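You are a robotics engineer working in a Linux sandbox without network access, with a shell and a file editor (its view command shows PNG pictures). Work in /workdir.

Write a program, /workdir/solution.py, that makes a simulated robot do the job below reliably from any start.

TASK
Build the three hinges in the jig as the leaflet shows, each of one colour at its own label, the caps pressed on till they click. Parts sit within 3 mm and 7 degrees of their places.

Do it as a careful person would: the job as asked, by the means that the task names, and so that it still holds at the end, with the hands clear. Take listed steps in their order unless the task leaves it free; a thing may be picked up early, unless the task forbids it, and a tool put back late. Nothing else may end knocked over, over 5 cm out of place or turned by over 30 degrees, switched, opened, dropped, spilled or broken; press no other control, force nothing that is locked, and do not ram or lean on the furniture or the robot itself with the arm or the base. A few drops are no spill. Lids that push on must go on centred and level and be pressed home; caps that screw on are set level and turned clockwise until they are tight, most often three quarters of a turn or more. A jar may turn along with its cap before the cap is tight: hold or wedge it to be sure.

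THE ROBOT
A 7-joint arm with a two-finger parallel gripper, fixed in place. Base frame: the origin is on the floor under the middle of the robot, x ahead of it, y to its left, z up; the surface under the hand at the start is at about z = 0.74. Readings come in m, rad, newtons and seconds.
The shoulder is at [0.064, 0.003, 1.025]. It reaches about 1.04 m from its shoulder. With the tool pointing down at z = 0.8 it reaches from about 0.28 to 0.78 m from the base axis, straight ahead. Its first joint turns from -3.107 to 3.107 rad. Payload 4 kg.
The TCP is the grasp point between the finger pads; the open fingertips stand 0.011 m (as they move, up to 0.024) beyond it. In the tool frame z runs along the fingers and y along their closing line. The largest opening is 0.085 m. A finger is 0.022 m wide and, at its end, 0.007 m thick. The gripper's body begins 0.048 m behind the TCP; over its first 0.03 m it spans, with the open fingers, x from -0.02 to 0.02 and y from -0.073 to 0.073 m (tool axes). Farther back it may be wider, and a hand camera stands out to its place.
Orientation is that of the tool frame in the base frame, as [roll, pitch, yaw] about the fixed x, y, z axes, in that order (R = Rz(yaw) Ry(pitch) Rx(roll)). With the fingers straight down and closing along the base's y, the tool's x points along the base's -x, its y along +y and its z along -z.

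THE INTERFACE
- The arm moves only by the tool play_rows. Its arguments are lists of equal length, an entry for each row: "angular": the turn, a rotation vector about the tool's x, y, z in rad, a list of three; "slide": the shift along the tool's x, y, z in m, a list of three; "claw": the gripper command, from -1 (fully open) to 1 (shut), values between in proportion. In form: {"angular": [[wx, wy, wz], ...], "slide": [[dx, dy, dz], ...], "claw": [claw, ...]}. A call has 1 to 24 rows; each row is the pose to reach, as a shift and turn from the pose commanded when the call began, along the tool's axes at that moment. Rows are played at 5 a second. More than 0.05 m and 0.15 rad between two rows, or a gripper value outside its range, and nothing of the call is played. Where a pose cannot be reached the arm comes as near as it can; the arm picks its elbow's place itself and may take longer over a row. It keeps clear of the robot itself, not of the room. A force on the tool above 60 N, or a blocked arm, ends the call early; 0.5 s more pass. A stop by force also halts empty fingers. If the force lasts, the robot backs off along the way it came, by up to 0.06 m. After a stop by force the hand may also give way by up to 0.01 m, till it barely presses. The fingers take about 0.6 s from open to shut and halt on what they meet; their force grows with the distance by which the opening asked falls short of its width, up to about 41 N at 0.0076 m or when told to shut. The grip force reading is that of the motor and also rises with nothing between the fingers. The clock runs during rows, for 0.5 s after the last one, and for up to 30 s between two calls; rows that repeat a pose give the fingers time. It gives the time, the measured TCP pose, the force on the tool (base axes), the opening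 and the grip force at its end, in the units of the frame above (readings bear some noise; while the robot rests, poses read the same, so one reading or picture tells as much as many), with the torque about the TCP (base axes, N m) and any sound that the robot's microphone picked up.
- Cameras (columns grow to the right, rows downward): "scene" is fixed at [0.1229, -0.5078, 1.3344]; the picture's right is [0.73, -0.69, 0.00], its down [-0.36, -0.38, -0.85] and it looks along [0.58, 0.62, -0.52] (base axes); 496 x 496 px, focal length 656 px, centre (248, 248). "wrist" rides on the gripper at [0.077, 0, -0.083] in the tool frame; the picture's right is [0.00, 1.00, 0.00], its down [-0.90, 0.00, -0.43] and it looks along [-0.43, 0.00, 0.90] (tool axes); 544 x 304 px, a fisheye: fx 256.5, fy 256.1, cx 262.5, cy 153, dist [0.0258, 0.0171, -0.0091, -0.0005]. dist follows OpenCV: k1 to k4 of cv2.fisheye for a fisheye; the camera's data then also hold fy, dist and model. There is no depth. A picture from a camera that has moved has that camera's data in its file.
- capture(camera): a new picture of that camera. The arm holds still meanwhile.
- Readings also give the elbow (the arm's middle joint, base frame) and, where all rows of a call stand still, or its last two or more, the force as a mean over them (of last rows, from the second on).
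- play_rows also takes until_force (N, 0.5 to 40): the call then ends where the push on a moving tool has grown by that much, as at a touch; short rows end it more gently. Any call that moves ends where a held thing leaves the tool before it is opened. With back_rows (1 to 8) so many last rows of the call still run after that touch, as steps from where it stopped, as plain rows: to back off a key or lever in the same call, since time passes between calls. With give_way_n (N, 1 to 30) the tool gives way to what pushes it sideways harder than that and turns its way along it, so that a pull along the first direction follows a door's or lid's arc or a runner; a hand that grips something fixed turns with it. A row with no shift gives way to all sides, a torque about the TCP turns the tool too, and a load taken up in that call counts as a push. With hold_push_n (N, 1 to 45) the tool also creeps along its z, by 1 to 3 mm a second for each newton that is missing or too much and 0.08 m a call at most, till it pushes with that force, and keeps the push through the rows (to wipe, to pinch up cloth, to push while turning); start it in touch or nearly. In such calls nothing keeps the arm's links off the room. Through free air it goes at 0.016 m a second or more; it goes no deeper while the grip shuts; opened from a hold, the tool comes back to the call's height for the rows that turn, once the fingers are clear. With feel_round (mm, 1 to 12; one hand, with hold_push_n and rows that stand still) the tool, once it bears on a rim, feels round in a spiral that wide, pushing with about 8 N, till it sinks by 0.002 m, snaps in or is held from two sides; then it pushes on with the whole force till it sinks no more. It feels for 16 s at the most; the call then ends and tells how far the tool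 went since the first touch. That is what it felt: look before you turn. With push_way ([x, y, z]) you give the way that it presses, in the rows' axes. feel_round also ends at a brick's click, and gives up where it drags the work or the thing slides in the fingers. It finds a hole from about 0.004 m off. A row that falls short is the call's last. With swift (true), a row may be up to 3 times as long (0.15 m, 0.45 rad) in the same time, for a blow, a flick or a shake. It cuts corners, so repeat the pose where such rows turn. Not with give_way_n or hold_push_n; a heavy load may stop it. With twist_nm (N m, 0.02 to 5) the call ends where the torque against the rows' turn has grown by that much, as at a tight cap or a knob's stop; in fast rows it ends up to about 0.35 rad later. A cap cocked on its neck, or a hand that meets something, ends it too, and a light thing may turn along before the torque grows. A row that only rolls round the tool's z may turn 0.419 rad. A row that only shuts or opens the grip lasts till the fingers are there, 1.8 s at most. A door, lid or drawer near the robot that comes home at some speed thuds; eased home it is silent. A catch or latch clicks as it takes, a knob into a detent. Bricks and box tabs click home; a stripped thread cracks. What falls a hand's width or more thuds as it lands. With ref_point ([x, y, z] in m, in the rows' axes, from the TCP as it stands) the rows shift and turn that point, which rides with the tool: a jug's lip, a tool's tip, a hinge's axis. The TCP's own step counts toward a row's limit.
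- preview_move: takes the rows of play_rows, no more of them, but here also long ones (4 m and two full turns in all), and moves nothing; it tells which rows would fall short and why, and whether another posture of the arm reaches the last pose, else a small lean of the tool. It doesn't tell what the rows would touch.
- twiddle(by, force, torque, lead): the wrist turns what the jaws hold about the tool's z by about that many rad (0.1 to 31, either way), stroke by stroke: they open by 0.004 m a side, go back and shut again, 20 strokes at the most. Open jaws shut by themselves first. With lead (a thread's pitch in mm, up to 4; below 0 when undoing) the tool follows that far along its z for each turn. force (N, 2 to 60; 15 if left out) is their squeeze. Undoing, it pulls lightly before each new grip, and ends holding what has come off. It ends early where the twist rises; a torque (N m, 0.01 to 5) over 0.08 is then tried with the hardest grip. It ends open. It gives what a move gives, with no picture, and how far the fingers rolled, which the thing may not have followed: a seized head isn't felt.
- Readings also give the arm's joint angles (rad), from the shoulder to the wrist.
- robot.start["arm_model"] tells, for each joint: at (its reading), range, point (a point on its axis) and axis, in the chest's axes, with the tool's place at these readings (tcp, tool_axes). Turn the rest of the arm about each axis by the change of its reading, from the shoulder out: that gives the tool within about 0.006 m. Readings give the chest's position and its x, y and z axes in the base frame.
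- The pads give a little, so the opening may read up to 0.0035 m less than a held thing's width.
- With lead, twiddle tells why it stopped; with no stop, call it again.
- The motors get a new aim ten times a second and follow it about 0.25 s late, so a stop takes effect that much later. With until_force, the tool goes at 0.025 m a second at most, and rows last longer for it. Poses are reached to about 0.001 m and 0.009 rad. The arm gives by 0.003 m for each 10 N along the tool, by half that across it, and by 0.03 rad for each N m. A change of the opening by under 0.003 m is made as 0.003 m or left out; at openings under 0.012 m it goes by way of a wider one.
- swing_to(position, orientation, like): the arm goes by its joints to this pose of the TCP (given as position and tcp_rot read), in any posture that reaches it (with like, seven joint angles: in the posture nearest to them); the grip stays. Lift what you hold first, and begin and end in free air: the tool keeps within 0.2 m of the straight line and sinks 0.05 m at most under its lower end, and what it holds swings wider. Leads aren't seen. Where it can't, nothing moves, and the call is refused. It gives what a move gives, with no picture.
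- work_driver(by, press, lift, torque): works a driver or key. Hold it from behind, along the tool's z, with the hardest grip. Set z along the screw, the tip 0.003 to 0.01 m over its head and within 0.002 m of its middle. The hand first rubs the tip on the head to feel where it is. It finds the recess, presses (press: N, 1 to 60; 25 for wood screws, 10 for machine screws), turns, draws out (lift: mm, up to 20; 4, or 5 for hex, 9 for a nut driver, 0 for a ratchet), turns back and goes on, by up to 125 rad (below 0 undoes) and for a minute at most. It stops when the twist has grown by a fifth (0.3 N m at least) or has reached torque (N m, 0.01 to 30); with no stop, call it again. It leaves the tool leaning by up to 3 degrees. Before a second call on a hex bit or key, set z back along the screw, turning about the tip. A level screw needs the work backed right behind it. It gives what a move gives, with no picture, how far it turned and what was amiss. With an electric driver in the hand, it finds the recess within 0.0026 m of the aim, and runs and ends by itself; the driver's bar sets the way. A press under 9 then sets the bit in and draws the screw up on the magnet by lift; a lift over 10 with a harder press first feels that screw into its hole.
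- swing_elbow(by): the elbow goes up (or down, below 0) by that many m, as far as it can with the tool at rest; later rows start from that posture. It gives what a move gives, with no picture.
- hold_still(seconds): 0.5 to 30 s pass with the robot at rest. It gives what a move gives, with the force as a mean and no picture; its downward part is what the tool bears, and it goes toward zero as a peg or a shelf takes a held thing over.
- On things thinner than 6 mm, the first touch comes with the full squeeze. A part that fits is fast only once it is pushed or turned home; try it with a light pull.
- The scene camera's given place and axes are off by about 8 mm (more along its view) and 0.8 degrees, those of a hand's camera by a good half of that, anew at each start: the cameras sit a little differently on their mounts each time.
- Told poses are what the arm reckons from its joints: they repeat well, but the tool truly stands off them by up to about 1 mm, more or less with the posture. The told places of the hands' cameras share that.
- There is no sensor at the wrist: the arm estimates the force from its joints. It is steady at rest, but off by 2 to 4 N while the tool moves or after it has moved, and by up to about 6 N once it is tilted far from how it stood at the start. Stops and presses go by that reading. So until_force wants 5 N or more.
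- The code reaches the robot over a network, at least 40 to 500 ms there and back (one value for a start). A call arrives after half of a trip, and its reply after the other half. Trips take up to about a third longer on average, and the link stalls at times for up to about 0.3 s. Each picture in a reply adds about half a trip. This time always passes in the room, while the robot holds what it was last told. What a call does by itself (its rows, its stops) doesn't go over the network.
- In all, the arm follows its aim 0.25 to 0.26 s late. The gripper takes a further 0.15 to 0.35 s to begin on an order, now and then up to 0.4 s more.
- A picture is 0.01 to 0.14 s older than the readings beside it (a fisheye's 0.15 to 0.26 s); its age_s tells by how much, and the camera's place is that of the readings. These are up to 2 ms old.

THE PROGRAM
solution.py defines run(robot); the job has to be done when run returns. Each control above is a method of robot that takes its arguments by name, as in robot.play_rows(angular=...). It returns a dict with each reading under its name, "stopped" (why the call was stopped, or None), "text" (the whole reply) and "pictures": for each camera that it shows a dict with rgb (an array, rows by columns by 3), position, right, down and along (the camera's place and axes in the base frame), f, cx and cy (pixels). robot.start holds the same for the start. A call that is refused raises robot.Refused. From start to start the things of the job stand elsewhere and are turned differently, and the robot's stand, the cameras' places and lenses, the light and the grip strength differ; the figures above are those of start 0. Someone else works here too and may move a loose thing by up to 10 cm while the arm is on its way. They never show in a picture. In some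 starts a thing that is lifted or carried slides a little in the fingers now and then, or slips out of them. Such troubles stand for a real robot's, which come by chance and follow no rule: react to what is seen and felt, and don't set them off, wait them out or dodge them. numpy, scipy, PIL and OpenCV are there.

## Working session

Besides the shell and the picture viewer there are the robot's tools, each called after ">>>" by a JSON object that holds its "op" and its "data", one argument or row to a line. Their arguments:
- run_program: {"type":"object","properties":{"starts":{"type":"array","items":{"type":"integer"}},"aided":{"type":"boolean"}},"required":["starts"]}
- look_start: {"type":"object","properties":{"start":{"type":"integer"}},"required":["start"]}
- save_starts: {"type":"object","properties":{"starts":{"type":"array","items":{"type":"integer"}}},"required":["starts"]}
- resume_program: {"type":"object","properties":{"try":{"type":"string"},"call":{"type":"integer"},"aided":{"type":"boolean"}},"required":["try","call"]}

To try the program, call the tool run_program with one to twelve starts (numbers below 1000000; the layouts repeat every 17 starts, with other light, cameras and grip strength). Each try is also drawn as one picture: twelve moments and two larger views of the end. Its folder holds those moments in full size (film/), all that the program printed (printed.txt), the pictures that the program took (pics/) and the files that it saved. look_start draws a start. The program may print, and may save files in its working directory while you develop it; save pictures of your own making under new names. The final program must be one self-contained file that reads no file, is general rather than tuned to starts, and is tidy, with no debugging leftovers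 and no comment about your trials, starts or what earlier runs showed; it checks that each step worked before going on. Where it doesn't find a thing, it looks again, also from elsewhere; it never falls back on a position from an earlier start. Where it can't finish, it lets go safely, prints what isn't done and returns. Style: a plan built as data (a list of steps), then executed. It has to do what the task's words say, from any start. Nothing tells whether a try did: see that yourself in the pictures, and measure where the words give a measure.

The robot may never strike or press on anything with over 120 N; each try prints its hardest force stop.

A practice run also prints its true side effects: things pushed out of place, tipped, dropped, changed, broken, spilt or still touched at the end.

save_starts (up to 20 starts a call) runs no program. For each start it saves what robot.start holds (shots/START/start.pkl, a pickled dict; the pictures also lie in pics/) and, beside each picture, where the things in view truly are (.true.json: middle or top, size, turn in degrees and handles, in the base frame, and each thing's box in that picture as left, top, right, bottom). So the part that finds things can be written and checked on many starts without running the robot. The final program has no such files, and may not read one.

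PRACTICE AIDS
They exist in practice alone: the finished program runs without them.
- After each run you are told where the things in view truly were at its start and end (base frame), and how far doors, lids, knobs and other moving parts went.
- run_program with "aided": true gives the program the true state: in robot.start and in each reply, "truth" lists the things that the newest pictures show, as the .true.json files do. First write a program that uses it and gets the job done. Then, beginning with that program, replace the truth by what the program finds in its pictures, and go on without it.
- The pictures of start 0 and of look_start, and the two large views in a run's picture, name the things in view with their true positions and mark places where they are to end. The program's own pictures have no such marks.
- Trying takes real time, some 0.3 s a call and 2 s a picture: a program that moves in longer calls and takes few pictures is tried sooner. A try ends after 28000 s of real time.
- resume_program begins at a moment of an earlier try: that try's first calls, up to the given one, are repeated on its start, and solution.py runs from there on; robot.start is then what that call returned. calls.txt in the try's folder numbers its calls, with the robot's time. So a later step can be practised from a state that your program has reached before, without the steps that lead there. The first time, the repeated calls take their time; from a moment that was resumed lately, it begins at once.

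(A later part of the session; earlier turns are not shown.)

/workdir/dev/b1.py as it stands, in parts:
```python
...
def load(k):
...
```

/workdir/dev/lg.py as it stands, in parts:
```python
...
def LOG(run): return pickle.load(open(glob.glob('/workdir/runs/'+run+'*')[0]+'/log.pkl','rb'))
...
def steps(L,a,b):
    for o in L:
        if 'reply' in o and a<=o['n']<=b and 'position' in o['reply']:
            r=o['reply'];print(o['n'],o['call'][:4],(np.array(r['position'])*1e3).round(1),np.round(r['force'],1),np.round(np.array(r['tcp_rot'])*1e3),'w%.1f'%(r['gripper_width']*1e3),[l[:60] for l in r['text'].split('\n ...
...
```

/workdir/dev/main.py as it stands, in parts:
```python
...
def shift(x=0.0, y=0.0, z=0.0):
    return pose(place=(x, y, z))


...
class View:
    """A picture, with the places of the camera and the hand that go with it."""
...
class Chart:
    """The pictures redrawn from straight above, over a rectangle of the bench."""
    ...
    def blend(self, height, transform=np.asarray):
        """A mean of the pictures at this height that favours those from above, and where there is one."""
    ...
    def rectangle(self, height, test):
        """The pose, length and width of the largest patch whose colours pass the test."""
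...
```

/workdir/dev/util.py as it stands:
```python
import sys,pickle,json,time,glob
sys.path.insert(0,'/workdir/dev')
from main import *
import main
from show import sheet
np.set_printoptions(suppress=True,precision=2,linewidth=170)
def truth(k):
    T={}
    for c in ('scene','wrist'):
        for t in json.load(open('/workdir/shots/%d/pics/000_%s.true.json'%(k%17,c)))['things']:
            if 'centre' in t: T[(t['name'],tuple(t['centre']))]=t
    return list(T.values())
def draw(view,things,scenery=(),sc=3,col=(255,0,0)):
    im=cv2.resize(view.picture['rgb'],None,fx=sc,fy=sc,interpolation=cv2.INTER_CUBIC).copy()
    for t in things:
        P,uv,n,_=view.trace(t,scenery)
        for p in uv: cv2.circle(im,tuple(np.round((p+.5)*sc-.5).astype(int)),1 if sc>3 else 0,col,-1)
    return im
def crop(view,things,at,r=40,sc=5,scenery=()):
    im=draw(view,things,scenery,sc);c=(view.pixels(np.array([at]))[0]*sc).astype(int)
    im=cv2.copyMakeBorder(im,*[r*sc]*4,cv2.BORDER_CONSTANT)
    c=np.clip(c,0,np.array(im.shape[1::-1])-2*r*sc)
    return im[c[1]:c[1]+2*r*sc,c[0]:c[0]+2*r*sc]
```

```bash
cd /workdir && cat src/g_job.py
```

```text
# ---------------------------------------------------------------- the job

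# Where each kind of part sits over the floor of its pocket, how far it slides to
# get there, on which kind of part, and from how high above that it is let go.
Seat = namedtuple('Seat', 'pose depth host drop')
SEATS = {
    'square leaf': Seat(shift(), 12.0, None, 0.0),
    'pin': Seat(shift(z=14), 22.0, 'square leaf', 0.0),
    'washer': Seat(shift(z=36), 31.0, 'pin', 3.5),
    'round leaf': Seat(shift(z=41) @ turn('z', PI), 26.0, 'pin', 0.0),
    'cap': Seat(shift(z=70.3), 6.7, 'round leaf', 0.0),
}

# The rounds of the camera over the board: the lines that it follows, its heading
# against the board's y axis, and how far around the board it searches.
Sweep = namedtuple('Sweep', 'lines heading margin')
SWEEPS = [Sweep((-130, 50), 0.0, 110), Sweep((-240, -70, 90), 0.6, 200), Sweep((-280, -130, 20, 120), -0.6, 250)]
TRUE_ENOUGH = 0.06      # how far a leaf may be turned from its place
TRIES = 10              # how often a part may meet a rim before it is gripped anew
STRAIGHT_DOWN = 0.44    # the pitch of the hand at which its camera looks straight down
# By how much a slipped pose in the fingers has to match the picture better than the old one.
SLIP_SHOWS = {'square leaf': -0.01, 'round leaf': -0.01, 'pin': 0.08, 'washer': 0.12, 'cap': 0.12}
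DETOURS = [(0, 0), (30, 0), (60, 0), (60, 50), (100, 0), (100, 70), (140, 40), (140, 140), (180, 240)]


class Builder:
    """Carries out the steps of the plan. A step that does not work raises Trouble."""

    def __init__(self, robot):
        self.robot, self.arm, self.bench = robot, Arm(robot), Bench()
        self.mount = None                       # how the camera sits, once that is measured
        self.first_views = []                   # the bench as it was at the start
        self.held = self.grip = None            # the part in the hand, and the tool's pose in its frame

    # ------------------------------------------------ moving and looking

    def carried(self, tool):
        return self.held and Thing(self.held.kind, tool @ inv(self.grip))

    def check_hold(self):
        if self.held and self.arm.opening < 4:
            kind, self.held = self.held.kind, None
            raise Trouble(f'the {kind} slipped out of the hand')

    def expect(self, arrived, complaint):
        """Raises Trouble if the part has left the hand or a move has not arrived."""
        if self.held and not arrived:
            self.arm.rest()
        self.check_hold()
        if not arrived:
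            raise Trouble(complaint)

    def way_to(self, goal):
        """Stretches of a path in joint space, raised and drawn in as far as it takes to be clear."""
        arm, space = self.arm, Space(self.bench, self.held)

        def stretch(a, b):
            return lambda t: arm.tool_at(a + t * (b - a))

        def blocked(path):
            count = math.ceil(norm(path(1)[:3, 3] - path(0)[:3, 3]) / 12) + 8
            return sum(not space.lets_pass(tool, arm.opening, self.carried(tool))
                       for tool in map(path, np.linspace(0, 1, count)))

        ways = []
        for lift, pull in DETOURS:
            raised = [shift(*-pull * unit(end[:3, 3] * (1, 1, 0)) + lift * UP) @ end for end in (arm.aim, goal)]
            stops = [arm.joints(arm.aim, PI)] + [arm.joints(tool, 0.15) for tool in raised + [goal]]
            if all(stop is not None for stop in stops):
                paths = [stretch(a, b) for a, b in zip(stops, stops[1:]) if norm(a - b) > 1e-4]
                ways.append((sum(map(blocked, paths)), paths))
                if not ways[-1][0]:
                    break
        return min(ways, key=lambda way: way[0], default=(0, None))

    def travel(self, goal):
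        tight, paths = self.way_to(goal)
        self.expect(paths is not None, 'there is no way for the hand')
        for path in paths:
            self.expect(self.arm.follow(path, 30, **({'until_force': 2 * TOUCH} if tight else {})),
                        'the arm was stopped on its way')
        self.arm.lift_elbow()

    def look(self):
        self.expect(self.arm.rest(), 'the arm does not come to rest')
        picture = self.robot.capture(camera='wrist')['pictures']['wrist']
        return self.view_of(picture, self.arm.opening)

    def view_of(self, picture, opening):
        return View(picture, np.eye(4), opening, 6) if self.mount is None else View(picture, self.mount, opening, 1.5)

    def look_at(self, target, distance, heading, pitch):
        """Takes a picture of the target, with the hand as near to this heading and pitch as it can be."""
        sight, options, space = (pointing(heading, pitch) @ CAMERA)[:3, 2], [], Space(self.bench)
        for swerve, tilt, back in itertools.product(np.radians(range(-180, 180, 15)), np.radians(range(-25, 60, 10)), (0, 50)):
            camera = pointing(heading + swerve, tilt) @ CAMERA
            tool = shift(*target - (distance + back) * camera[:3, 2] - camera[:3, 3]) @ pointing(heading + swerve, tilt)
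            options.append((4 * angle_between(camera[:3, 2], sight) + abs(swerve) + back / 50 + self.arm.strain(tool), tool))
        for cost, tool in sorted(options, key=lambda option: option[0]):
            if cost < math.inf and space.lets_pass(shift(z=-10) @ tool, self.arm.opening):
                self.travel(tool)
                return [self.look()]
        return []

    @property
    def outward(self):
        return bearing(self.bench.board.pose[:3, 1])

    @property
    def home(self):
        shoulder = self.arm.shoulder
        return shift(*shoulder) @ turn('z', bearing(self.bench.board.pose[:3, 3] - shoulder)) @ shift(420) @ pointing(0, 0)

    def sweep(self, sweep):
        self.arm.grip(WIDEST)
        length = self.bench.board.shape.bounds.high[0] + sweep.margin - 175
        xs, views = spread(-length, length, 160), []
        for y in sweep.lines:
            for x in xs:
                views += self.look_at(moved(self.bench.board.pose, (x, y, 0)), 280, self.outward + sweep.heading, STRAIGHT_DOWN)
            xs = xs[::-1]
        return views

    # ------------------------------------------------ finding things

    def survey(self):
        """Finds the board, the jig and the parts, and measures how the camera sits on the hand."""
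        bench = self.bench
        scene = self.robot.capture(camera='scene') if bench.board else self.robot.start
        bench.find_board(Chart([View(scene['pictures']['scene'])], shift(400), 700, 1100, 4))
        self.arm.swing(self.home)
        views = self.sweep(SWEEPS[0])
        bench.find_board(bench.chart(views, 140, 2))

        rough = bench.spot_jig(views)
        target = (moved(rough, JIG_HEIGHT * UP) + moved(bench.board.pose, (0, -70, 10))) / 2
        close = [view for heading, pitch in ((1, 0.1), (2.1, -0.1), (-1, 0.1), (-2.1, -0.1), (0, 0.7))
                 for view in self.look_at(target, 215, self.outward + heading, pitch)]
        self.mount = bench.find_jig(rough, best_views(target, views, 2) + close)

        self.first_views, close = ([self.view_of(view.picture, WIDEST) for view in group] for group in (views, close))
        bench.find_board(bench.chart(self.first_views, 140, 2))
        bench.read_labels(self.first_views + close)
        bench.find_surroundings(self.first_views)
        bench.find_parts(self.first_views + close, SWEEPS[0].margin)

    def follow_hints(self):
        """Looks closely at the hinted places, from above and from three sides, till all parts are known."""
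        bench = self.bench
        while bench.hints and not bench.complete:
            place = bench.hints[0] * (1, 1, 0) + (bench.floor(bench.hints[0][None]) + 12) * UP
            self.arm.grip(WIDEST)
            views = [view for heading, pitch in ((1.1, -0.2), (0, STRAIGHT_DOWN), (0, 0.95), (-1.1, -0.2))
                     for view in self.look_at(place, 175, self.outward + heading, pitch)]
            bench.hints = [hint for hint in bench.hints if norm((hint - place)[:2]) > 15]
            bench.recognise(place, views)
        bench.hints = []

    def search(self, sweep):
        """Goes round for hints. The first round repeats that of the survey, and looks for what has changed."""
        bench, views = self.bench, []
        if sweep is SWEEPS[0]:
            self.arm.grip(WIDEST)
            for earlier in self.first_views:
                self.travel(earlier.tool)
                views.append(self.look())
            bench.recheck(views)
            bench.hints = bench.changes(views, self.first_views)[:3]
        else:
            views = self.sweep(sweep)
        bench.hint_at(bench.resting(bench.chart(views, sweep.margin, 1.3)), views)

    def find(self, kind, hinge):
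        """The loose part for a hinge. If it is not known, the camera goes further and further round."""
        for sweep in [None] + SWEEPS:
            if sweep:
                self.search(sweep)
            self.follow_hints()
            if self.bench.loose(kind, hinge):
                return self.bench.loose(kind, hinge)
        raise Trouble(f'no {kind} is to be found')

    def confirm(self, part, view, strictness):
        if not self.bench.ranked([part], [view], strictness):
            self.bench.doubt(part)
            raise Trouble(f'the {part.kind} is not where it should be')

    def locate(self, part, view):
        if part.kind != 'cap' or is_upright(part):
            align(part, [view], self.bench.scenery, (4, 4, 0, 0, 0, 0.09 * (part.kind in LEAVES)))
            fit([part], [view], self.bench.scenery, RESTING, (3, 3, 2, 2, 1.5))
        self.confirm(part, view, 1.0)

    def measure_grip(self, view):
        """Sees how the part sits between the fingers: nearly as it was taken, unless it has clearly slipped."""
        view = View(view.picture, self.mount, self.arm.opening, 0.3)
        kept, slipped = self.carried(view.tool), self.carried(view.tool)
        pads = view.tool @ shift(z=fingertip(self.arm.opening) - 5)
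        pivot = 0.27 * (kept.shape.radius > 20)      # the tilt of a short part does not show
        swivel = 0.27 * (kept.kind in LEAVES)
        align(slipped, [view], [], (0, 0, 9, 0, pivot, swivel), pads)
        fit([slipped], [view], [], (1, 0.5, 3, 0.01, 0.006 + pivot / 3, 0.02 + swivel / 2), (4, 3, 2, 2, 1.5), pads)
        fit([kept], [view], [], (0.6, 0.4, 0.2, 0.005, 0.006, 0.02), (3, 2, 2, 1.5), pads)
        gain = evidence(slipped, [view], []).share - evidence(kept, [view], []).share
        self.grip = inv((slipped if gain > SLIP_SHOWS[kept.kind] else kept).pose) @ view.tool

    def aim_at(self, place, view):
        """The place, shifted to where the picture shows the mouth or the tip of its host."""
        if place.host is None:
            return place.pose
        host, others = copy.copy(place.host), self.bench.besides(place.host)
        mouth, lean = place.pose @ shift(z=place.depth), 0.02 if host.placed else 1e-4
        doubt_of_height = 0.01 + 3 * norm(view.tool[:2, 2])     # it cancels out while the hand points down
        fit([host], [view], others, (1.2, 1.2, doubt_of_height, lean, lean, 0.02), (4, 3, 2, 1.5), mouth)
        x, y, _ = moved(host.pose @ inv(place.host.pose), mouth[:3, 3]) - mouth[:3, 3]
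        return shift(x, y) @ place.pose

    def is_seated(self, part):
        """Looks whether a part that has been let go is down on its seat and faces the right way."""
        view, scenery = self.look(), self.bench.scenery
        upright, base = part.pose, shift(*part.pose[:3, 3])
        align(part, [view], scenery, (0, 0, 6, 0, 0, 0.18 * (part.kind in LEAVES)), base)
        fit([part], [view], scenery, (0.4, 0.4, 1, 0.02, 0.02, 0.05), (3, 2, 2, 1.5), base)
        error = untwist(inv(upright) @ part.pose)
        self.confirm(part, view, 0.45)
        if error[2] < 2.5 and abs(error[5]) < TRUE_ENOUGH:
            part.pose = shift(z=-error[2]) @ part.pose
            return True
        return False

    # ------------------------------------------------ handling parts

    def take_hold(self, part, grasp):
        arm = self.arm
        self.travel(shift(z=HOVER) @ part.pose @ grasp.grip)
        arm.grip(grasp.width + GAPE)
        view = self.look()
        self.locate(part, view)

        goal = part.pose @ grasp.grip @ inv(view.tool) @ arm.at
        arm.steer(goal, fingertip(grasp.width) * UP, (HOVER - 10, 12, 4, 0))
        if norm(arm.at[:3, 3] - goal[:3, 3]) < 3:
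            arm.grip(0)
        if abs(arm.opening - grasp.width) > 4:
            self.bench.doubt(part)
            raise Trouble(f'the fingers did not get hold of the {part.kind}')
        off_goal = (inv(goal) @ arm.at)[:3, 3]
        self.held, self.grip = part, grasp.grip @ shift(*off_goal * (1, 0, 1))      # the pads centre it along y

    def pick(self, part, move):
        part.pose = move.start
        self.take_hold(part, move.grasp)
        self.bench.remove(part)
        self.expect(self.arm.rise(HOVER), f'the {part.kind} does not come free')

    def aim_over(self, place, side):
        """Brings the held part near its place, a little to one side, and returns the tool's pose that will seat it."""
        tool = place.pose @ self.grip
        aside = unit(tool[:3, 0] * (1, 1, 0)) * -14 + unit(tool[:3, 1] * (1, 1, 0)) * side
        self.travel(shift(*aside + (place.depth + 18) * UP) @ tool)
        view = self.look()
        self.measure_grip(view)
        return self.aim_at(place, view) @ self.grip @ inv(view.tool) @ self.arm.at

    def lower_into(self, place):
        """Slides the held part down. If it meets a rim, the camera looks again and the aim goes on along a spiral."""
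        arm = self.arm
        for k in range(TRIES):
            goal, foot = self.aim_over(place, 10 + 2 * k if k % 2 == 0 else -10), inv(self.grip)[:3, 3]
            aside = turn('z', bearing(goal[:3, 0]))[:3, :2] @ (0.75 * math.cos(2.4 * k), 0.5 * math.sin(2.4 * k))
            if arm.steer(shift(*aside * math.sqrt(max(k - 1, 0))) @ goal, foot, place.depth + np.array([14, 9, 5, 2])):
                arm.slide(shift(z=-place.depth - 3) @ arm.aim, 1.5, until_force=TOUCH)
            self.check_hold()
            left = (moved(arm.at, foot) - moved(goal, foot))[2]
            if not place.host or left < max(0.55 * place.depth, 3):
                return
            self.expect(arm.rise(place.depth + 12 - left), f'the {self.held.kind} is stuck')
        raise Trouble(f'the {self.held.kind} does not go in')

    def let_go(self):
        self.held = None
        self.arm.grip(max(self.arm.opening, 8) + GAPE)
        self.arm.rise(HOVER)

    def seat(self, kind, hinge):
        seat = SEATS[kind]
        host = self.bench.placed(seat.host, hinge) if seat.host else self.bench.jig
        where = shift(z=seat.drop) @ self.bench.jig.pose @ POCKETS[hinge] @ seat.pose
        if seat.host:
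            where[:2, 3] = moved(host.pose, host.shape.bounds.high[2] * UP)[:2]
        return Place(where, seat.depth - seat.drop, host)

    def carry(self, part, seat=None):
        """Moves a part one stage on its way, and tells whether that has brought it home."""
        move, clicks = plan_move(self.arm, self.bench, part, seat), self.arm.clicks
        self.pick(part, move)
        self.lower_into(move.place)
        on_hinge = bool(seat) and move.place.host is seat.host
        if on_hinge and part.kind == 'cap' and self.arm.clicks == clicks:
            self.arm.press_till_click()
        self.let_go()
        self.bench.add(part, shift(z=-SEATS[part.kind].drop * on_hinge) @ move.place.pose, move.place.host)
        if not is_upright(part):
            self.bench.doubt(part)
        return on_hinge and (self.arm.clicks > clicks if part.kind == 'cap' else self.is_seated(part))

    def stand_up_fallen(self):
        """Fallen parts are easier to get at while the jig is empty. What fails now is tried again in its turn."""
        tried = []
        for _ in range(2 * len(HINGES)):
            self.follow_hints()
            part = next((part for part in self.bench.parts if not is_upright(part) and part.kind not in tried), None)
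            if part is None:
                return
            try:
                self.carry(part)
            except Trouble as trouble:
                print(f'left for later: {trouble}')
                tried.append(part.kind)
                self.recover()

    def mount_part(self, kind, hinge):
        """Puts a part on its hinge, by way of set-downs where it needs another grip."""
        for _ in range(5):
            part = self.find(kind, hinge)
            part.hinge = hinge
            if self.carry(part, self.seat(kind, hinge)):
                part.placed = True
                return
        raise Trouble(f'the {kind} could not be brought home')

    def set_down(self):
        """Lowers what the hand holds on a free spot, as it hangs."""
        arm, lowest = self.arm, self.carried(self.arm.aim).points()[:, 2].min()
        spot, = Space(self.bench).free_spots(arm.aim[:3, 3], 1)
        over = shift(z=arm.aim[2, 3] - lowest + 30) @ pose(arm.aim[:3, :3])
        self.travel(min((where @ over for where in yaws(spot, 24)), key=arm.strain))
        arm.slide(shift(z=-33) @ arm.aim, 3, until_force=TOUCH)
        self.bench.hints.append(self.carried(arm.at).middle)

    def recover(self):
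        """Empties the hand and gets it clear of the bench."""
        with contextlib.suppress(Trouble, self.robot.Refused):
            if self.held:
                self.set_down()
        self.let_go()

    def withdraw(self):
        self.travel(self.home)


Step = namedtuple('Step', 'name action arguments')
PLAN = [
    Step('survey the bench', Builder.survey, ()),
    Step('stand fallen parts up', Builder.stand_up_fallen, ()),
    *[Step(f'put the {kind} on hinge {hinge + 1}', Builder.mount_part, (kind, hinge))
      for kind in SEATS for hinge in HINGES],
    Step('take the hand away', Builder.withdraw, ()),
]
ATTEMPTS = 6


def run(robot):
    builder = Builder(robot)
    for index, step in enumerate(PLAN):
        for _ in range(ATTEMPTS):
            try:
                step.action(builder, *step.arguments)
                break
            except (Trouble, robot.Refused) as trouble:
                print(f'{step.name}: {trouble}')
                builder.recover()
        else:
            print('Not done:', '; '.join(step.name for step in PLAN[index:]))
            return
    print('The three hinges are built.')
```

```bash
cd /workdir && cat dev/debug.py dev/drops.py dev/lg.py dev/build.sh dev/ed.py; ls dev runs | head -150
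```

```text
import pickle as _pk, traceback as _tb, time as _time
np.set_printoptions(suppress=True, precision=2, linewidth=200)
_LOG = []; _F = None; _R = None
def _say(*a):
    print('[%d]' % _R.n, *a, file=_F, flush=True)
class _Spy:
    def __init__(s, robot): s.robot, s.start, s.Refused, s.n, s.truth = robot, robot.start, robot.Refused, 0, None
    def __getattr__(s, name):
        f = getattr(s.robot, name)
        def call(**k):
            r = f(**k); s.n += 1
            if r.get('pictures'): s.truth = r.get('truth')
            extra = [l for l in r['text'].split('\n') if any(w in l for w in ('heard', 'reach', 'short', 'stopped', 'left', 'felt', 'slip'))]
            if (extra or r.get('stopped')) and name != 'swing_elbow': _say('   ', 'touch' if 'changed by as much' in r['text'] else [e[:90] for e in extra] or r.get('stopped'), (1e3 * np.array(r.get('position', 0))).round(1))
            _LOG.append(dict(n=s.n, call=name, args=k, reply={a: b for a, b in r.items() if a != 'pictures'}))
            return r
        return call
def _wrap(cls, name, after=None, before=None):
    f = getattr(cls, name)
    def g(self, *a, **k):
        pre = before(self, *a) if before else None
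        try: r = f(self, *a, **k)
        except Trouble as e:
            _say('TROUBLE in', name, e); raise
        if after: after(self, r, pre, *a)
        return r
    setattr(cls, name, g)
def _d(a, b): return untwist(inv(a) @ b) * [1, 1, 1, 1e3, 1e3, 1e3]
def _true(part):
    if not _R.truth: return ''
    m = moved(part.pose, part.own_shape.middle)
    ts = [t for t in _R.truth if part.kind.split()[0] in t['name'] and 'centre' in t]
    if not ts: return ''
    t = min(ts, key=lambda t: norm(np.array(t['centre']) * 1e3 - m))
    return 'off %s tilt %s/%.0f' % ((m - np.array(t['centre']) * 1e3).round(1), t.get('tilt'), math.degrees(angle_between(part.pose[:3, 2], UP)))
def _desc(T): return 'r%.0f p%.0f h%.0f' % (norm(T[:2, 3]), math.degrees(math.atan2(T[2, 0], -T[2, 2])), math.degrees(bearing(T[:3, 0])))
def _keep(tag, b, view, **k):
    _LOG.append(dict(n=_R.n, tag=tag, picture=view.picture, mount=b.mount, opening=b.arm.opening, at=b.arm.at,
                     things=[(t.kind, t.pose, t.holder) for t in b.bench.scenery], **k))
def _a_look(b, v, pre): b._view = v; _keep('look', b, v)
_wrap(Builder, 'look', _a_look)
def _plain(t): return dict(kind=t.kind, pose=t.pose, holder=t.holder, paint=t.paint, hinge=t.hinge, placed=t.placed)
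def _state(b):
    n = b.bench
    return dict(n=_R.n, mount=b.mount, aim=b.arm.aim, claw=b.arm.claw, board=(n.board.pose, n.board.shape.bounds.low, n.board.shape.bounds.high), jig=n.jig.pose, leaflet=n.leaflet.pose,
                parts=[_plain(t) for t in n.parts], holders=[_plain(t) for t in n.holders], labels=n.labels, clutter=n.clutter.astype(np.float32), model=_R.start.get('arm_model'))
def _a_survey(b, r, pre):
    _say('mount', _d(np.eye(4), b.mount), 'parts', len(b.bench.parts), 'holders', len(b.bench.holders))
_wrap(Builder, 'survey', _a_survey)
_wrap(Bench, 'find_parts', lambda b, r, pre, *a: _say('found', len(b.parts), 'hints', np.round(b.hints).tolist()))
def _a_search(b, r, pre, sweep):
    _say('search', SWEEPS.index(sweep), 'known', len(b.bench.parts), 'hints', np.round(b.bench.hints).astype(int).tolist())
    _LOG.append(dict(n=_R.n, tag='search', since=pre, sweep=SWEEPS.index(sweep), state=_state(b)))
_wrap(Builder, 'search', _a_search, lambda b, s: _R.n)
def _b_rec(n, place, views):
    _LOG.append(dict(n=_R.n, tag='recognise', place=place, views=len(views), state=_state(_B))); return list(n.parts + n.holders), _time.time()
def _a_rec(n, r, pre, place, views):
    _say('recognise', place.round(), '%.0fs' % (_time.time() - pre[1]), ['%s%s e%.2f %s' % (p.kind, '+h' * p.holder, n.judge(p, views).share, _true(p)) for p in n.parts + n.holders if not any(p is q for q in pre[0])])
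_wrap(Bench, 'recognise', _a_rec, _b_rec)
def _a_init(b, r, pre, robot):
    global _B
    _B = b
_wrap(Builder, '__init__', _a_init)
def _b_mount(b, kind, hinge):
    _say('=====', kind, hinge); _LOG.append(dict(n=_R.n, tag='state', step=(kind, hinge), state=_state(b)))
_wrap(Builder, 'mount_part', None, _b_mount)
_wrap(Builder, 'stand_up_fallen', None, lambda b: _b_mount(b, 'fallen', -1))
_wrap(Builder, 'pick', lambda b, r, pre, part, m: _say('picked w %.1f' % b.arm.opening, 'grip change', _d(m.grasp.grip, b.grip)),
      lambda b, part, m: _say('plan c%.1f g%.1f w%.0f' % (m.cost, m.grasp.cost, m.grasp.width), _desc(m.start @ m.grasp.grip), '->', _desc(m.place.pose @ m.grasp.grip), m.place.host and m.place.host.kind))
def _a_locate(b, r, pre, part, v):
    _say('locate', (part.pose[:3, 3] - pre[:3, 3]), 'e%.2f' % b.bench.judge(part, [v]).share, _true(part)); _keep('locate', b, v, part=(part.kind, part.pose, part.holder), prior=pre)
_wrap(Builder, 'locate', _a_locate, lambda b, part, v: part.pose)
def _a_grip(b, r, pre, v):
    foot = inv(b.grip)[:3, 3] - inv(pre)[:3, 3]
    _say('in hand foot', foot, 'turn', untwist(inv(b.grip) @ pre)[3:] * 1e3, 'e%.2f' % evidence(b.carried(v.tool), [v], []).share, _true(b.carried(v.tool))); _keep('grip', b, v, part=(b.held.kind, v.tool @ inv(b.grip), False), prior=v.tool @ inv(pre))
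_wrap(Builder, 'measure_grip', _a_grip, lambda b, v: b.grip)
def _a_aim(b, r, pre, place, v):
    b._goal = r @ b.grip @ inv(v.tool) @ b.arm.at; _say('host shift', r[:3, 3] - place.pose[:3, 3], 'goal', b._goal[:3, 3]); _keep('host', b, v, goal=r, prior=place.pose, host=place.host and (place.host.kind, place.host.pose))
_wrap(Builder, 'aim_at', _a_aim)
def _a_lower(b, goal, pre, place):
    goal = b._goal
    foot = inv(b.grip)[:3, 3]
    _say('lowered: foot off', moved(b.arm.at, foot) - moved(goal, foot), 'force', b.arm.force, 'w %.1f' % b.arm.opening)
_wrap(Builder, 'lower_into', _a_lower)
_wrap(Arm, 'press_till_click', lambda a, r, pre: _say('press', a.clicks, 'moved', a.at[:3, 3] - pre[0][:3, 3], 'peak', max([o['reply']['force'][2] for o in _LOG if 'reply' in o and o['n'] > pre[1]] or [0]), 'force', a.force), lambda a: (a.at, _R.n))
def _a_check(b, r, pre, part):
    _say('seat', r, _d(pre, part.pose), 'e%.2f' % evidence(part, [b._view], b.bench.scenery).share, _true(part)); _keep('seat', b, b._view, part=(part.kind, part.pose, False), prior=pre)
_wrap(Builder, 'is_seated', _a_check, lambda b, part: part.pose)
_wrap(Builder, 'way_to', lambda b, r, pre, g: r[0] and _say('TIGHT way', r[0], _desc(b.arm.aim), _desc(g)))
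PLAN = [s._replace(action=getattr(Builder, s.action.__name__)) if s.action.__name__ != 'g' else s for s in PLAN]
_run = run
def run(robot):
    global _F, _R
    _F = open('trace.txt', 'w'); _R = _Spy(robot); t0 = _time.time()
    try: _run(_R)
    except Exception: _say(_tb.format_exc()); print('CRASH', _tb.format_exc()[-300:])
    finally:
        _say('real time', _time.time() - t0); _pk.dump(_LOG, open('log.pkl', 'wb'))

_rng = None
_aim_over = Builder.aim_over
_drops = []
def _dropping(self, place, side):
    global _rng
    _rng = _rng or np.random.default_rng(int(abs(_R.start['position'][0] * 1e5 + _R.start['pictures']['scene']['rgb'].sum())))
    if side == 10 and place.host and _drops.count(self.held.kind) < 1 and _rng.random() < 0.55:
        _drops.append(self.held.kind)
        goal = shift(z=place.depth + 18) @ place.pose @ self.grip
        t = _rng.choice([0, _rng.uniform(0, 0.75)])
        where = self.arm.aim.copy(); where[:3, 3] += t * (goal - where)[:3, 3]; where[2, 3] = max(where[2, 3], self.arm.aim[2, 3]) + _rng.uniform(0, 15)
        where = where @ twist(np.r_[0, 0, 0, _rng.normal(0, 0.07, 2), 0])
        self.travel(where)
        self.arm.grip(self.arm.opening + 12); self.arm.grip(0)
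        _say('FORCED DROP', self.held.kind, self.arm.at[:3, 3].round())
        self.check_hold()
    return _aim_over(self, place, side)
Builder.aim_over = _dropping
from util import *
def LOG(run): return pickle.load(open(glob.glob('/workdir/runs/'+run+'*')[0]+'/log.pkl','rb'))
def view(o): return View(o['picture'],o['mount'] if o['mount'] is not None else np.eye(4),o['opening'],1.5)
def steps(L,a,b):
    for o in L:
        if 'reply' in o and a<=o['n']<=b and 'position' in o['reply']:
            r=o['reply'];print(o['n'],o['call'][:4],(np.array(r['position'])*1e3).round(1),np.round(r['force'],1),np.round(np.array(r['tcp_rot'])*1e3),'w%.1f'%(r['gripper_width']*1e3),[l[:60] for l in r['text'].split('\n') if 'heard' in l or 'stopped' in l] or '')
def restore(st):
    b=Bench();bp,lo,hi=st['board'];b.board=Thing('board',bp,shape=Shape([Box(*zip(lo,hi))],spacing=20));b.jig=Thing('jig',st['jig']);b.leaflet=Thing('leaflet',st['leaflet'])
    def T(d):
        t=Thing(d['kind'],d['pose'],d['holder']);t.paint,t.hinge,t.placed=d['paint'],d['hinge'],d['placed'];return t
    b.parts=[T(d) for d in st['parts']];b.holders=[T(d) for d in st['holders']];b.labels=st['labels'];b.clutter=st['clutter'];return b
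def cases(run):
    "close examinations: bench, place, views, truths"
    L=LOG(run);looks=[o for o in L if o.get('tag')=='look']
    for o in L:
        if o.get('tag')=='recognise':
            mine=[p for p in looks if p['n']<=o['n']][-o['views']:];ns={p['n'] for p in mine}
            T={(t['name'],tuple(t['centre'])):t for p in L if 'reply' in p and p['n'] in ns for t in (p['reply'].get('truth') or []) if 'centre' in t}
            yield o['n'],restore(o['state']),o['place'],[view(p) for p in mine],list(T.values())
def near(T,kind,p):
    ts=[t for t in T if kind.split()[0] in t['name']]
    return min(ts,key=lambda t:norm(np.array(t['centre'])*1e3-p)) if ts else None
def searches(run):
    L=LOG(run);looks=[o for o in L if o.get('tag')=='look'];n0=[o for o in L if o.get('tag')=='state'][0]['n']
    for o in L:
        if o.get('tag')=='search' and o['sweep']==0:
            new=[p for p in looks if o['since']<p['n']<=o['n']];old=[p for p in looks if p['n']<=n0][-5-len(new):-5];M=o['state']['mount'];ns={p['n'] for p in new}
            T={(t['name'],tuple(t['centre'])):t for p in L if 'reply' in p and p['n'] in ns for t in (p['reply'].get('truth') or []) if 'centre' in t}
            yield o['n'],restore(o['state']),[view(p) for p in new],[View(p['picture'],M,85,1.5) for p in old],list(T.values())
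#!/bin/bash
cd /workdir; cat src/*.py > dev/main.py; cat dev/main.py "$@" > solution.py
def sub(f,a,b,n=1):
    s=open(f).read();assert s.count(a)>=1,(f,a);open(f,'w').write(s.replace(a,b) if n==0 else s.replace(a,b,n))
def cut(f,a,z,b):
    s=open(f).read();i=s.index(a);j=s.index(z,i) if z else len(s);open(f,'w').write(s[:i]+b+s[j:])
A,C,D,E_,F,G=['/workdir/src/%s.py'%n for n in ('a_geometry','c_arm','d_vision','e_bench','f_planner','g_job')]
DBG='/workdir/dev/debug.py'
dev:
b1.py
b2.py
b3.py
b4.py
build.sh
c1.py
c2.py
c3.py
debug.py
drops.py
ed.py
g2.py
g3.py
gs.py
lg.py
lib0.py
m1.py
m2.py
main.py
meas.py
n1.py
p1.py
p2.py
p3.py
r1.py
sets.py
show.py
t1.py
t2.py
util.py
v1.py
v2.py
v3.py
v4.py
v5.py
v6.py
v7.py
x1.py
x2.py
y1.py
y10.py
y11.py
y2.py
y3.py
y4.py
y5.py
y6.py
y7.py
y8.py
y9.py
z1.py
z2.py
z3.py
z4.py
z5.py

runs:
002_start12
003_start0
004_start0
005_start0
006_start0
007_start16
007_start6
007_start7
008_start9
009_start4
009_start9
010_start17
010_start21
010_start22
010_start23
010_start24
010_start25
010_start26
010_start28
010_start29
010_start30
010_start31
010_start33
011_start11
011_start9
012_start9
013_start13
013_start16
013_start4
013_start5
014_start34
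014_start38
014_start39
014_start40
014_start41
014_start47
014_start48
014_start50
015_start52
015_start53
015_start54
015_start55
015_start64
015_start67
```

```bash
cd /workdir && cat dev/util.py dev/sets.py dev/b4.py dev/z3.py; ls shots; for r in runs/01[345]*; do echo $r; grep -h "slipped out\|FORCED" $r/trace.txt | cut -c1-90 | head -8; done
```

```text
import sys,pickle,json,time,glob
sys.path.insert(0,'/workdir/dev')
from main import *
import main
from show import sheet
np.set_printoptions(suppress=True,precision=2,linewidth=170)
def truth(k):
    T={}
    for c in ('scene','wrist'):
        for t in json.load(open('/workdir/shots/%d/pics/000_%s.true.json'%(k%17,c)))['things']:
            if 'centre' in t: T[(t['name'],tuple(t['centre']))]=t
    return list(T.values())
def draw(view,things,scenery=(),sc=3,col=(255,0,0)):
    im=cv2.resize(view.picture['rgb'],None,fx=sc,fy=sc,interpolation=cv2.INTER_CUBIC).copy()
    for t in things:
        P,uv,n,_=view.trace(t,scenery)
        for p in uv: cv2.circle(im,tuple(np.round((p+.5)*sc-.5).astype(int)),1 if sc>3 else 0,col,-1)
    return im
def crop(view,things,at,r=40,sc=5,scenery=()):
    im=draw(view,things,scenery,sc);c=(view.pixels(np.array([at]))[0]*sc).astype(int)
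    im=cv2.copyMakeBorder(im,*[r*sc]*4,cv2.BORDER_CONSTANT)
    c=np.clip(c,0,np.array(im.shape[1::-1])-2*r*sc)
    return im[c[1]:c[1]+2*r*sc,c[0]:c[0]+2*r*sc]
from lg import *
import os
def survey_set(name):
    "bench without parts, survey views (sweep first)"
    f='/workdir/tmp/S_%s.pkl'%name
    if not os.path.exists(f):
        if name.startswith('010'):
            os.chdir('/workdir');import b1
            b,V=b1.load(int(name[9:]));M=inv(V[0].tool@CAMERA)@V[0].camera;pics=[v.picture for v in V]
            st=dict(board=(b.board.pose,b.board.shape.bounds.low,b.board.shape.bounds.high),jig=b.jig.pose,leaflet=b.leaflet.pose,parts=[],holders=[],labels=b.labels,clutter=b.clutter,mount=M)
        else:
            L=LOG(name);o=[o for o in L if o.get('tag')=='state'][0];st=dict(o['state'],parts=[],holders=[])
            pics=[p['picture'] for p in L if p.get('tag')=='look' and p['n']<=o['n']]
        pickle.dump((st,pics),open(f,'wb'))
    st,pics=pickle.load(open(f,'rb'))
    return restore(st),[View(p,st['mount'],85,1.5) for p in pics]
NAMES=['010_start%d'%k for k in (17,21,22,23,24,25,26,28,29,30,31,33)]+['013_start%d'%k for k in (4,5,13,16)]
from sets import *
for name in (sys.argv[1:] or NAMES):
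    b,V=survey_set(name);t0=time.time();k=int(name[9:])
    b.find_parts(V,110);print("hints",np.round(b.hints).tolist(),[(t["name"][:6],t["centre"]) for t in truth(k) if t.get("tilt",0)>3])
    pickle.dump(b,open('/workdir/tmp/B_%s.pkl'%name,'wb'))
    T=[t for t in truth(k) if 'jig' not in t['name']];cs=np.array([t['centre'] for t in T])*1e3
    out=[]
    for p in b.parts+b.holders:
        d=norm(cs-moved(p.pose,p.own_shape.middle),axis=1);i=d.argmin();e=b.judge(p,best_views(p.middle,V,4))
        if 'holder' not in p.kind and (d[i]>3 or not is_upright(p) or T[i]['tilt']>3 or p.kind.split()[0] not in T[i]['name']): out.append('%s d%.1f %d/%d e%.2f'%(p.kind,d[i],T[i]['tilt'],math.degrees(angle_between(p.pose[:3,2],UP)),e.share))
    print(name,len(b.parts),len(b.holders),'%.0fs'%(time.time()-t0),out,[round(float(b.judge(p,best_views(p.middle,V,4)).share),2) for p in b.parts if p.kind=='cap'],flush=True)
from lg import *
rows=[]
for run,n0 in (('015_start52',236),('015_start55',580),('015_start67',571),('015_start67',641)):
    for n,b,p,vs,T in cases(run):
        if n!=n0: continue
        t=near(T,'pin',p);c=np.array(t['centre'])*1e3
        G=b.resting(Chart(vs,shift(*p),45,45))+b.leaning('pin',p,vs);G=[g for g in G if g.kind=='pin']
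        G.sort(key=lambda g:-evidence(g,vs,b.scenery).weight)
        print(run,t['centre'],t['tilt'],t['size'])
        for g in G[:3]: print('  ',(g.middle-c).round(1),round(math.degrees(angle_between(g.pose[:3,2],UP))),np.round(evidence(g,vs,b.scenery),2),np.round(b.judge(g,vs),2),paint(upper_side(g),vs).round())
        rows.append(np.hstack([crop(v,[G[0]] if i==1 else [],p,55,3) for i,v in enumerate((vs*2)[:4])]))
cv2.imwrite('/workdir/tmp/a.png',np.vstack(rows)[...,::-1])
0
1
10
11
12
13
14
15
16
2
3
4
5
6
7
8
9
runs/013_start13
runs/013_start16
[106] TROUBLE in lower_into the square leaf slipped out of the hand
[106] TROUBLE in mount_part the square leaf slipped out of the hand
[383] TROUBLE in lower_into the round leaf slipped out of the hand
[383] TROUBLE in mount_part the round leaf slipped out of the hand
runs/013_start4
runs/013_start5
runs/014_start34
[156] TROUBLE in lower_into the square leaf slipped out of the hand
[156] TROUBLE in carry the square leaf slipped out of the hand
[156] TROUBLE in mount_part the square leaf slipped out of the hand
runs/014_start38
runs/014_start39
runs/014_start40
runs/014_start41
runs/014_start47
[96] TROUBLE in lower_into the square leaf slipped out of the hand
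[96] TROUBLE in carry the square leaf slipped out of the hand
[96] TROUBLE in mount_part the square leaf slipped out of the hand
[269] TROUBLE in lower_into the pin slipped out of the hand
[269] TROUBLE in carry the pin slipped out of the hand
[269] TROUBLE in mount_part the pin slipped out of the hand
runs/014_start48
runs/014_start50
[400] TROUBLE in lower_into the square leaf slipped out of the hand
[400] TROUBLE in carry the square leaf slipped out of the hand
[400] TROUBLE in mount_part the square leaf slipped out of the hand
runs/015_start52
[166] FORCED DROP pin [640.  48. 865.]
[166] TROUBLE in lower_into the pin slipped out of the hand
[166] TROUBLE in mount_part the pin slipped out of the hand
runs/015_start53
[71] TROUBLE in pick the square leaf slipped out of the hand
[71] TROUBLE in mount_part the square leaf slipped out of the hand
[210] TROUBLE in pick the square leaf slipped out of the hand
[210] TROUBLE in mount_part the square leaf slipped out of the hand
[365] TROUBLE in pick the square leaf slipped out of the hand
[365] TROUBLE in mount_part the square leaf slipped out of the hand
[477] FORCED DROP square leaf [646. 290. 850.]
[477] TROUBLE in lower_into the square leaf slipped out of the hand
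runs/015_start54
runs/015_start55
[196] FORCED DROP cap [ 506. -126.  824.]
[196] TROUBLE in lower_into the cap slipped out of the hand
[212] FORCED DROP square leaf [ 525. -404.  851.]
[212] TROUBLE in lower_into the square leaf slipped out of the hand
[212] TROUBLE in mount_part the square leaf slipped out of the hand
[389] FORCED DROP pin [ 442. -423.  868.]
[389] TROUBLE in lower_into the pin slipped out of the hand
[389] TROUBLE in mount_part the pin slipped out of the hand
runs/015_start64
[122] FORCED DROP square leaf [677. 125. 848.]
[122] TROUBLE in lower_into the square leaf slipped out of the hand
[122] TROUBLE in mount_part the square leaf slipped out of the hand
runs/015_start67
[127] FORCED DROP cap [ 561. -191.  839.]
[127] TROUBLE in lower_into the cap slipped out of the hand
[189] FORCED DROP square leaf [411. 326. 843.]
[189] TROUBLE in lower_into the square leaf slipped out of the hand
[189] TROUBLE in mount_part the square leaf slipped out of the hand
[375] TROUBLE in pick the square leaf slipped out of the hand
[375] TROUBLE in mount_part the square leaf slipped out of the hand
[475] FORCED DROP pin [540. 191. 870.]
```

>>> {"op": "save_starts", "data": {
  "starts": [900,901,902,903,904,905,906,907,908,909,910,911,912,913,914,915,916,917,918,919]
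}}

```text
shots/900: start.pkl, pics/000_scene.true.json, pics/000_wrist.true.json
shots/901: start.pkl, pics/000_scene.true.json, pics/000_wrist.true.json
shots/902: start.pkl, pics/000_scene.true.json, pics/000_wrist.true.json
shots/903: start.pkl, pics/000_scene.true.json, pics/000_wrist.true.json
shots/904: start.pkl, pics/000_scene.true.json, pics/000_wrist.true.json
shots/905: start.pkl, pics/000_scene.true.json, pics/000_wrist.true.json
shots/906: start.pkl, pics/000_scene.true.json, pics/000_wrist.true.json
shots/907: start.pkl, pics/000_scene.true.json, pics/000_wrist.true.json
shots/908: start.pkl, pics/000_scene.true.json, pics/000_wrist.true.json
shots/909: start.pkl, pics/000_scene.true.json, pics/000_wrist.true.json
shots/910: start.pkl, pics/000_scene.true.json, pics/000_wrist.true.json
shots/911: start.pkl, pics/000_scene.true.json, pics/000_wrist.true.json
shots/912: start.pkl, pics/000_scene.true.json, pics/000_wrist.true.json
shots/913: start.pkl, pics/000_scene.true.json, pics/000_wrist.true.json
shots/914: start.pkl, pics/000_scene.true.json, pics/000_wrist.true.json
shots/915: start.pkl, pics/000_scene.true.json, pics/000_wrist.true.json
shots/916: start.pkl, pics/000_scene.true.json, pics/000_wrist.true.json
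shots/917: start.pkl, pics/000_scene.true.json, pics/000_wrist.true.json
shots/918: start.pkl, pics/000_scene.true.json, pics/000_wrist.true.json
shots/919: start.pkl, pics/000_scene.true.json, pics/000_wrist.true.json
```

```bash
cd /workdir && grep -B6 "in pick the square" runs/015_start53/trace.txt runs/015_start67/trace.txt -h | cut -c1-200; PYTHONPATH=dev python - <<'E'
from lg import *
L=LOG('015_start53')
for a in (68,207,362): steps(L,a,a+4)
for o in L:
    if o.get('n')==70 and 'reply' in o: print(o['reply']['text'])
E
```

```text
[59] mount [ 4.57  2.87 -4.82  4.57 -1.36  3.16] parts 15 holders 0
[59] ===== fallen -1
[59] ===== square leaf 0
[59] plan c0.5 g0.4 w18 r592 p-0 h-4 -> r652 p0 h-90 jig
[64] locate [-0.19 -0.29  0.  ] e0.77 off [ 0.2 -1.3 -0.9] tilt 0/0
[70]     ['stopped in row 7: the held thing left the tool; the commanded pose is now the measured one'] [548.8 222.6 845.6]
[71] TROUBLE in pick the square leaf slipped out of the hand
--
[129] recognise [731. 436. 751.] 17s []
[146] recognise [775.  94. 751.] 20s []
[162] recognise [ 776. -114.  751.] 20s []
[176] recognise [566. 221. 761.] 26s ['square leaf e0.48 off [ 8.6 23.7 11.2] tilt 90/0']
[176] plan c0.5 g0.4 w18 r591 p-0 h-5 -> r652 p0 h-90 jig
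[180] TROUBLE in locate the square leaf is not where it should be
[180] TROUBLE in pick the square leaf is not where it should be
[180] TROUBLE in mount_part the square leaf is not where it should be
[182] ===== square leaf 0
[197] recognise [568. 221. 761.] 16s ['square leaf e0.68 off [ 0.5 -1.2 -0.7] tilt 90/90']
[197] plan c8.4 g1.0 w36 r582 p-8 h146 -> r579 p-8 h30 None
[203] locate [0.34 0.28 0.  ] e0.77 off [ 0.6 -1.  -0.7] tilt 90/90
[209]     ['stopped in row 6: the held thing left the tool; the commanded pose is now the measured one'] [545.4 205.2 825.5]
[210] TROUBLE in pick the square leaf slipped out of the hand
--
[348] lowered: foot off [-0.23  0.55  0.3 ] force [-1.4 -0.5  4.1] w 17.1
[352] seat True [ 0.03 -0.21  0.    7.72 -1.99 -4.28] e0.79 off [-0.3 -1.4 -0.9] tilt 0/0
[352] ===== square leaf 1
[352] plan c1.6 g0.7 w18 r508 p0 h77 -> r646 p0 h-90 jig
[358] locate [-0.5  -0.17  0.  ] e0.85 off [ 0.2 -0.3 -1. ] tilt 0/0
[364]     ['stopped in row 5: the held thing left the tool; the commanded pose is now the measured one'] [498.3 104.5 839.7]
[365] TROUBLE in pick the square leaf slipped out of the hand
--
[146] host shift [ 0.44 -0.27  0.  ] goal [637.53 107.38 802.98]
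[151] lowered: foot off [-0.07 -0.1   0.22] force [-0.5 -0.8  2.9] w 17.2
[155] seat True [  0.12   0.13   0.   -10.05  12.6    3.65] e0.79 off [-0.7  0.2  0.7] tilt 0/1
[155] ===== square leaf 1
[155] plan c0.5 g0.4 w18 r519 p0 h60 -> r671 p-0 h-70 jig
[159] TROUBLE in locate the square leaf is not where it should be
[159] TROUBLE in pick the square leaf is not where it should be
--
[312] in hand foot [0.89 0.36 0.15] turn [ 7.55 47.41 49.47] e0.59 off [-2.   0.5  1.7] tilt 3/3
[312] host shift [0. 0. 0.] goal [ 420.87 -347.46  775.54]
[314]     ['stopped in row 1: the held thing left the tool; the commanded pose is now the measured one'] [ 421.4 -347.4  789.8]
[314] lowered: foot off [ 0.48  0.05 14.28] force [-2.4  3.3  0.8] w 17.2
[316] plan c0.5 g0.4 w18 r521 p0 h-90 -> r671 p-0 h-70 jig
[321] TROUBLE in locate the square leaf is not where it should be
[321] TROUBLE in pick the square leaf is not where it should be
--
[360] lowered: foot off [-0.18 -0.16  0.39] force [-0.2 -0.5  5. ] w 17.2
[364] seat True [  0.03  -0.96  -0.   -17.03  15.22  -0.68] e0.70 off [-0.9  0.1  0.6] tilt 0/1
[364] ===== square leaf 2
[364] plan c0.5 g0.4 w18 r728 p0 h-10 -> r711 p-0 h-70 jig
[368] locate [ 0.42  0.03 -0.  ] e0.76 off [-0.7  1.2  0.9] tilt 0/0
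[374]     ['stopped in row 5: the held thing left the tool; the commanded pose is now the measured one'] [673.2 281.8 835.6]
[375] TROUBLE in pick the square leaf slipped out of the handTraceback (most recent call last):
  File "<stdin>", line 1, in <module>
  File "/workdir/dev/lg.py", line 1, in <module>
    from util import *
  File "/workdir/dev/util.py", line 3, in <module>
    from main import *
  File "/workdir/dev/main.py", line 14, in <module>
    import cv2
ModuleNotFoundError: No module named 'cv2'
```

```bash
cd /workdir && PYTHONPATH=dev python - <<'E'
from lg import *
for k in list(range(17))+list(range(900,920)):
    st=pickle.load(open('shots/%d/start.pkl'%k,'rb'))
    ch=Chart([View(st['pictures']['scene'])],shift(400),700,1100,4)
    c,seen=ch.blend(750)
    lg=np.log(c+1);ref=np.median(lg[seen],0);t=lg-ref
    blue=t@[-1,0,1]
    out=[]
    for th in (0.25,0.3,0.35,0.4):
        w,l,wd=ch.rectangle(750,lambda r,g,b:blue>th);out.append('%d %dx%d'%(w[0,3],l,wd))
    w,l,wd=ch.rectangle(750,is_blue)
    m=blue>0.3
    print(k,np.exp(ref).round(),'blue %.2f'%np.median(blue[m&seen]),out,'old %d %dx%d'%(w[0,3],l,wd))
E
```

```text
Traceback (most recent call last):
  File "<stdin>", line 1, in <module>
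  File "/workdir/dev/lg.py", line 1, in <module>
    from util import *
  File "/workdir/dev/util.py", line 3, in <module>
    from main import *
  File "/workdir/dev/main.py", line 14, in <module>
    import cv2
ModuleNotFoundError: No module named 'cv2'
```

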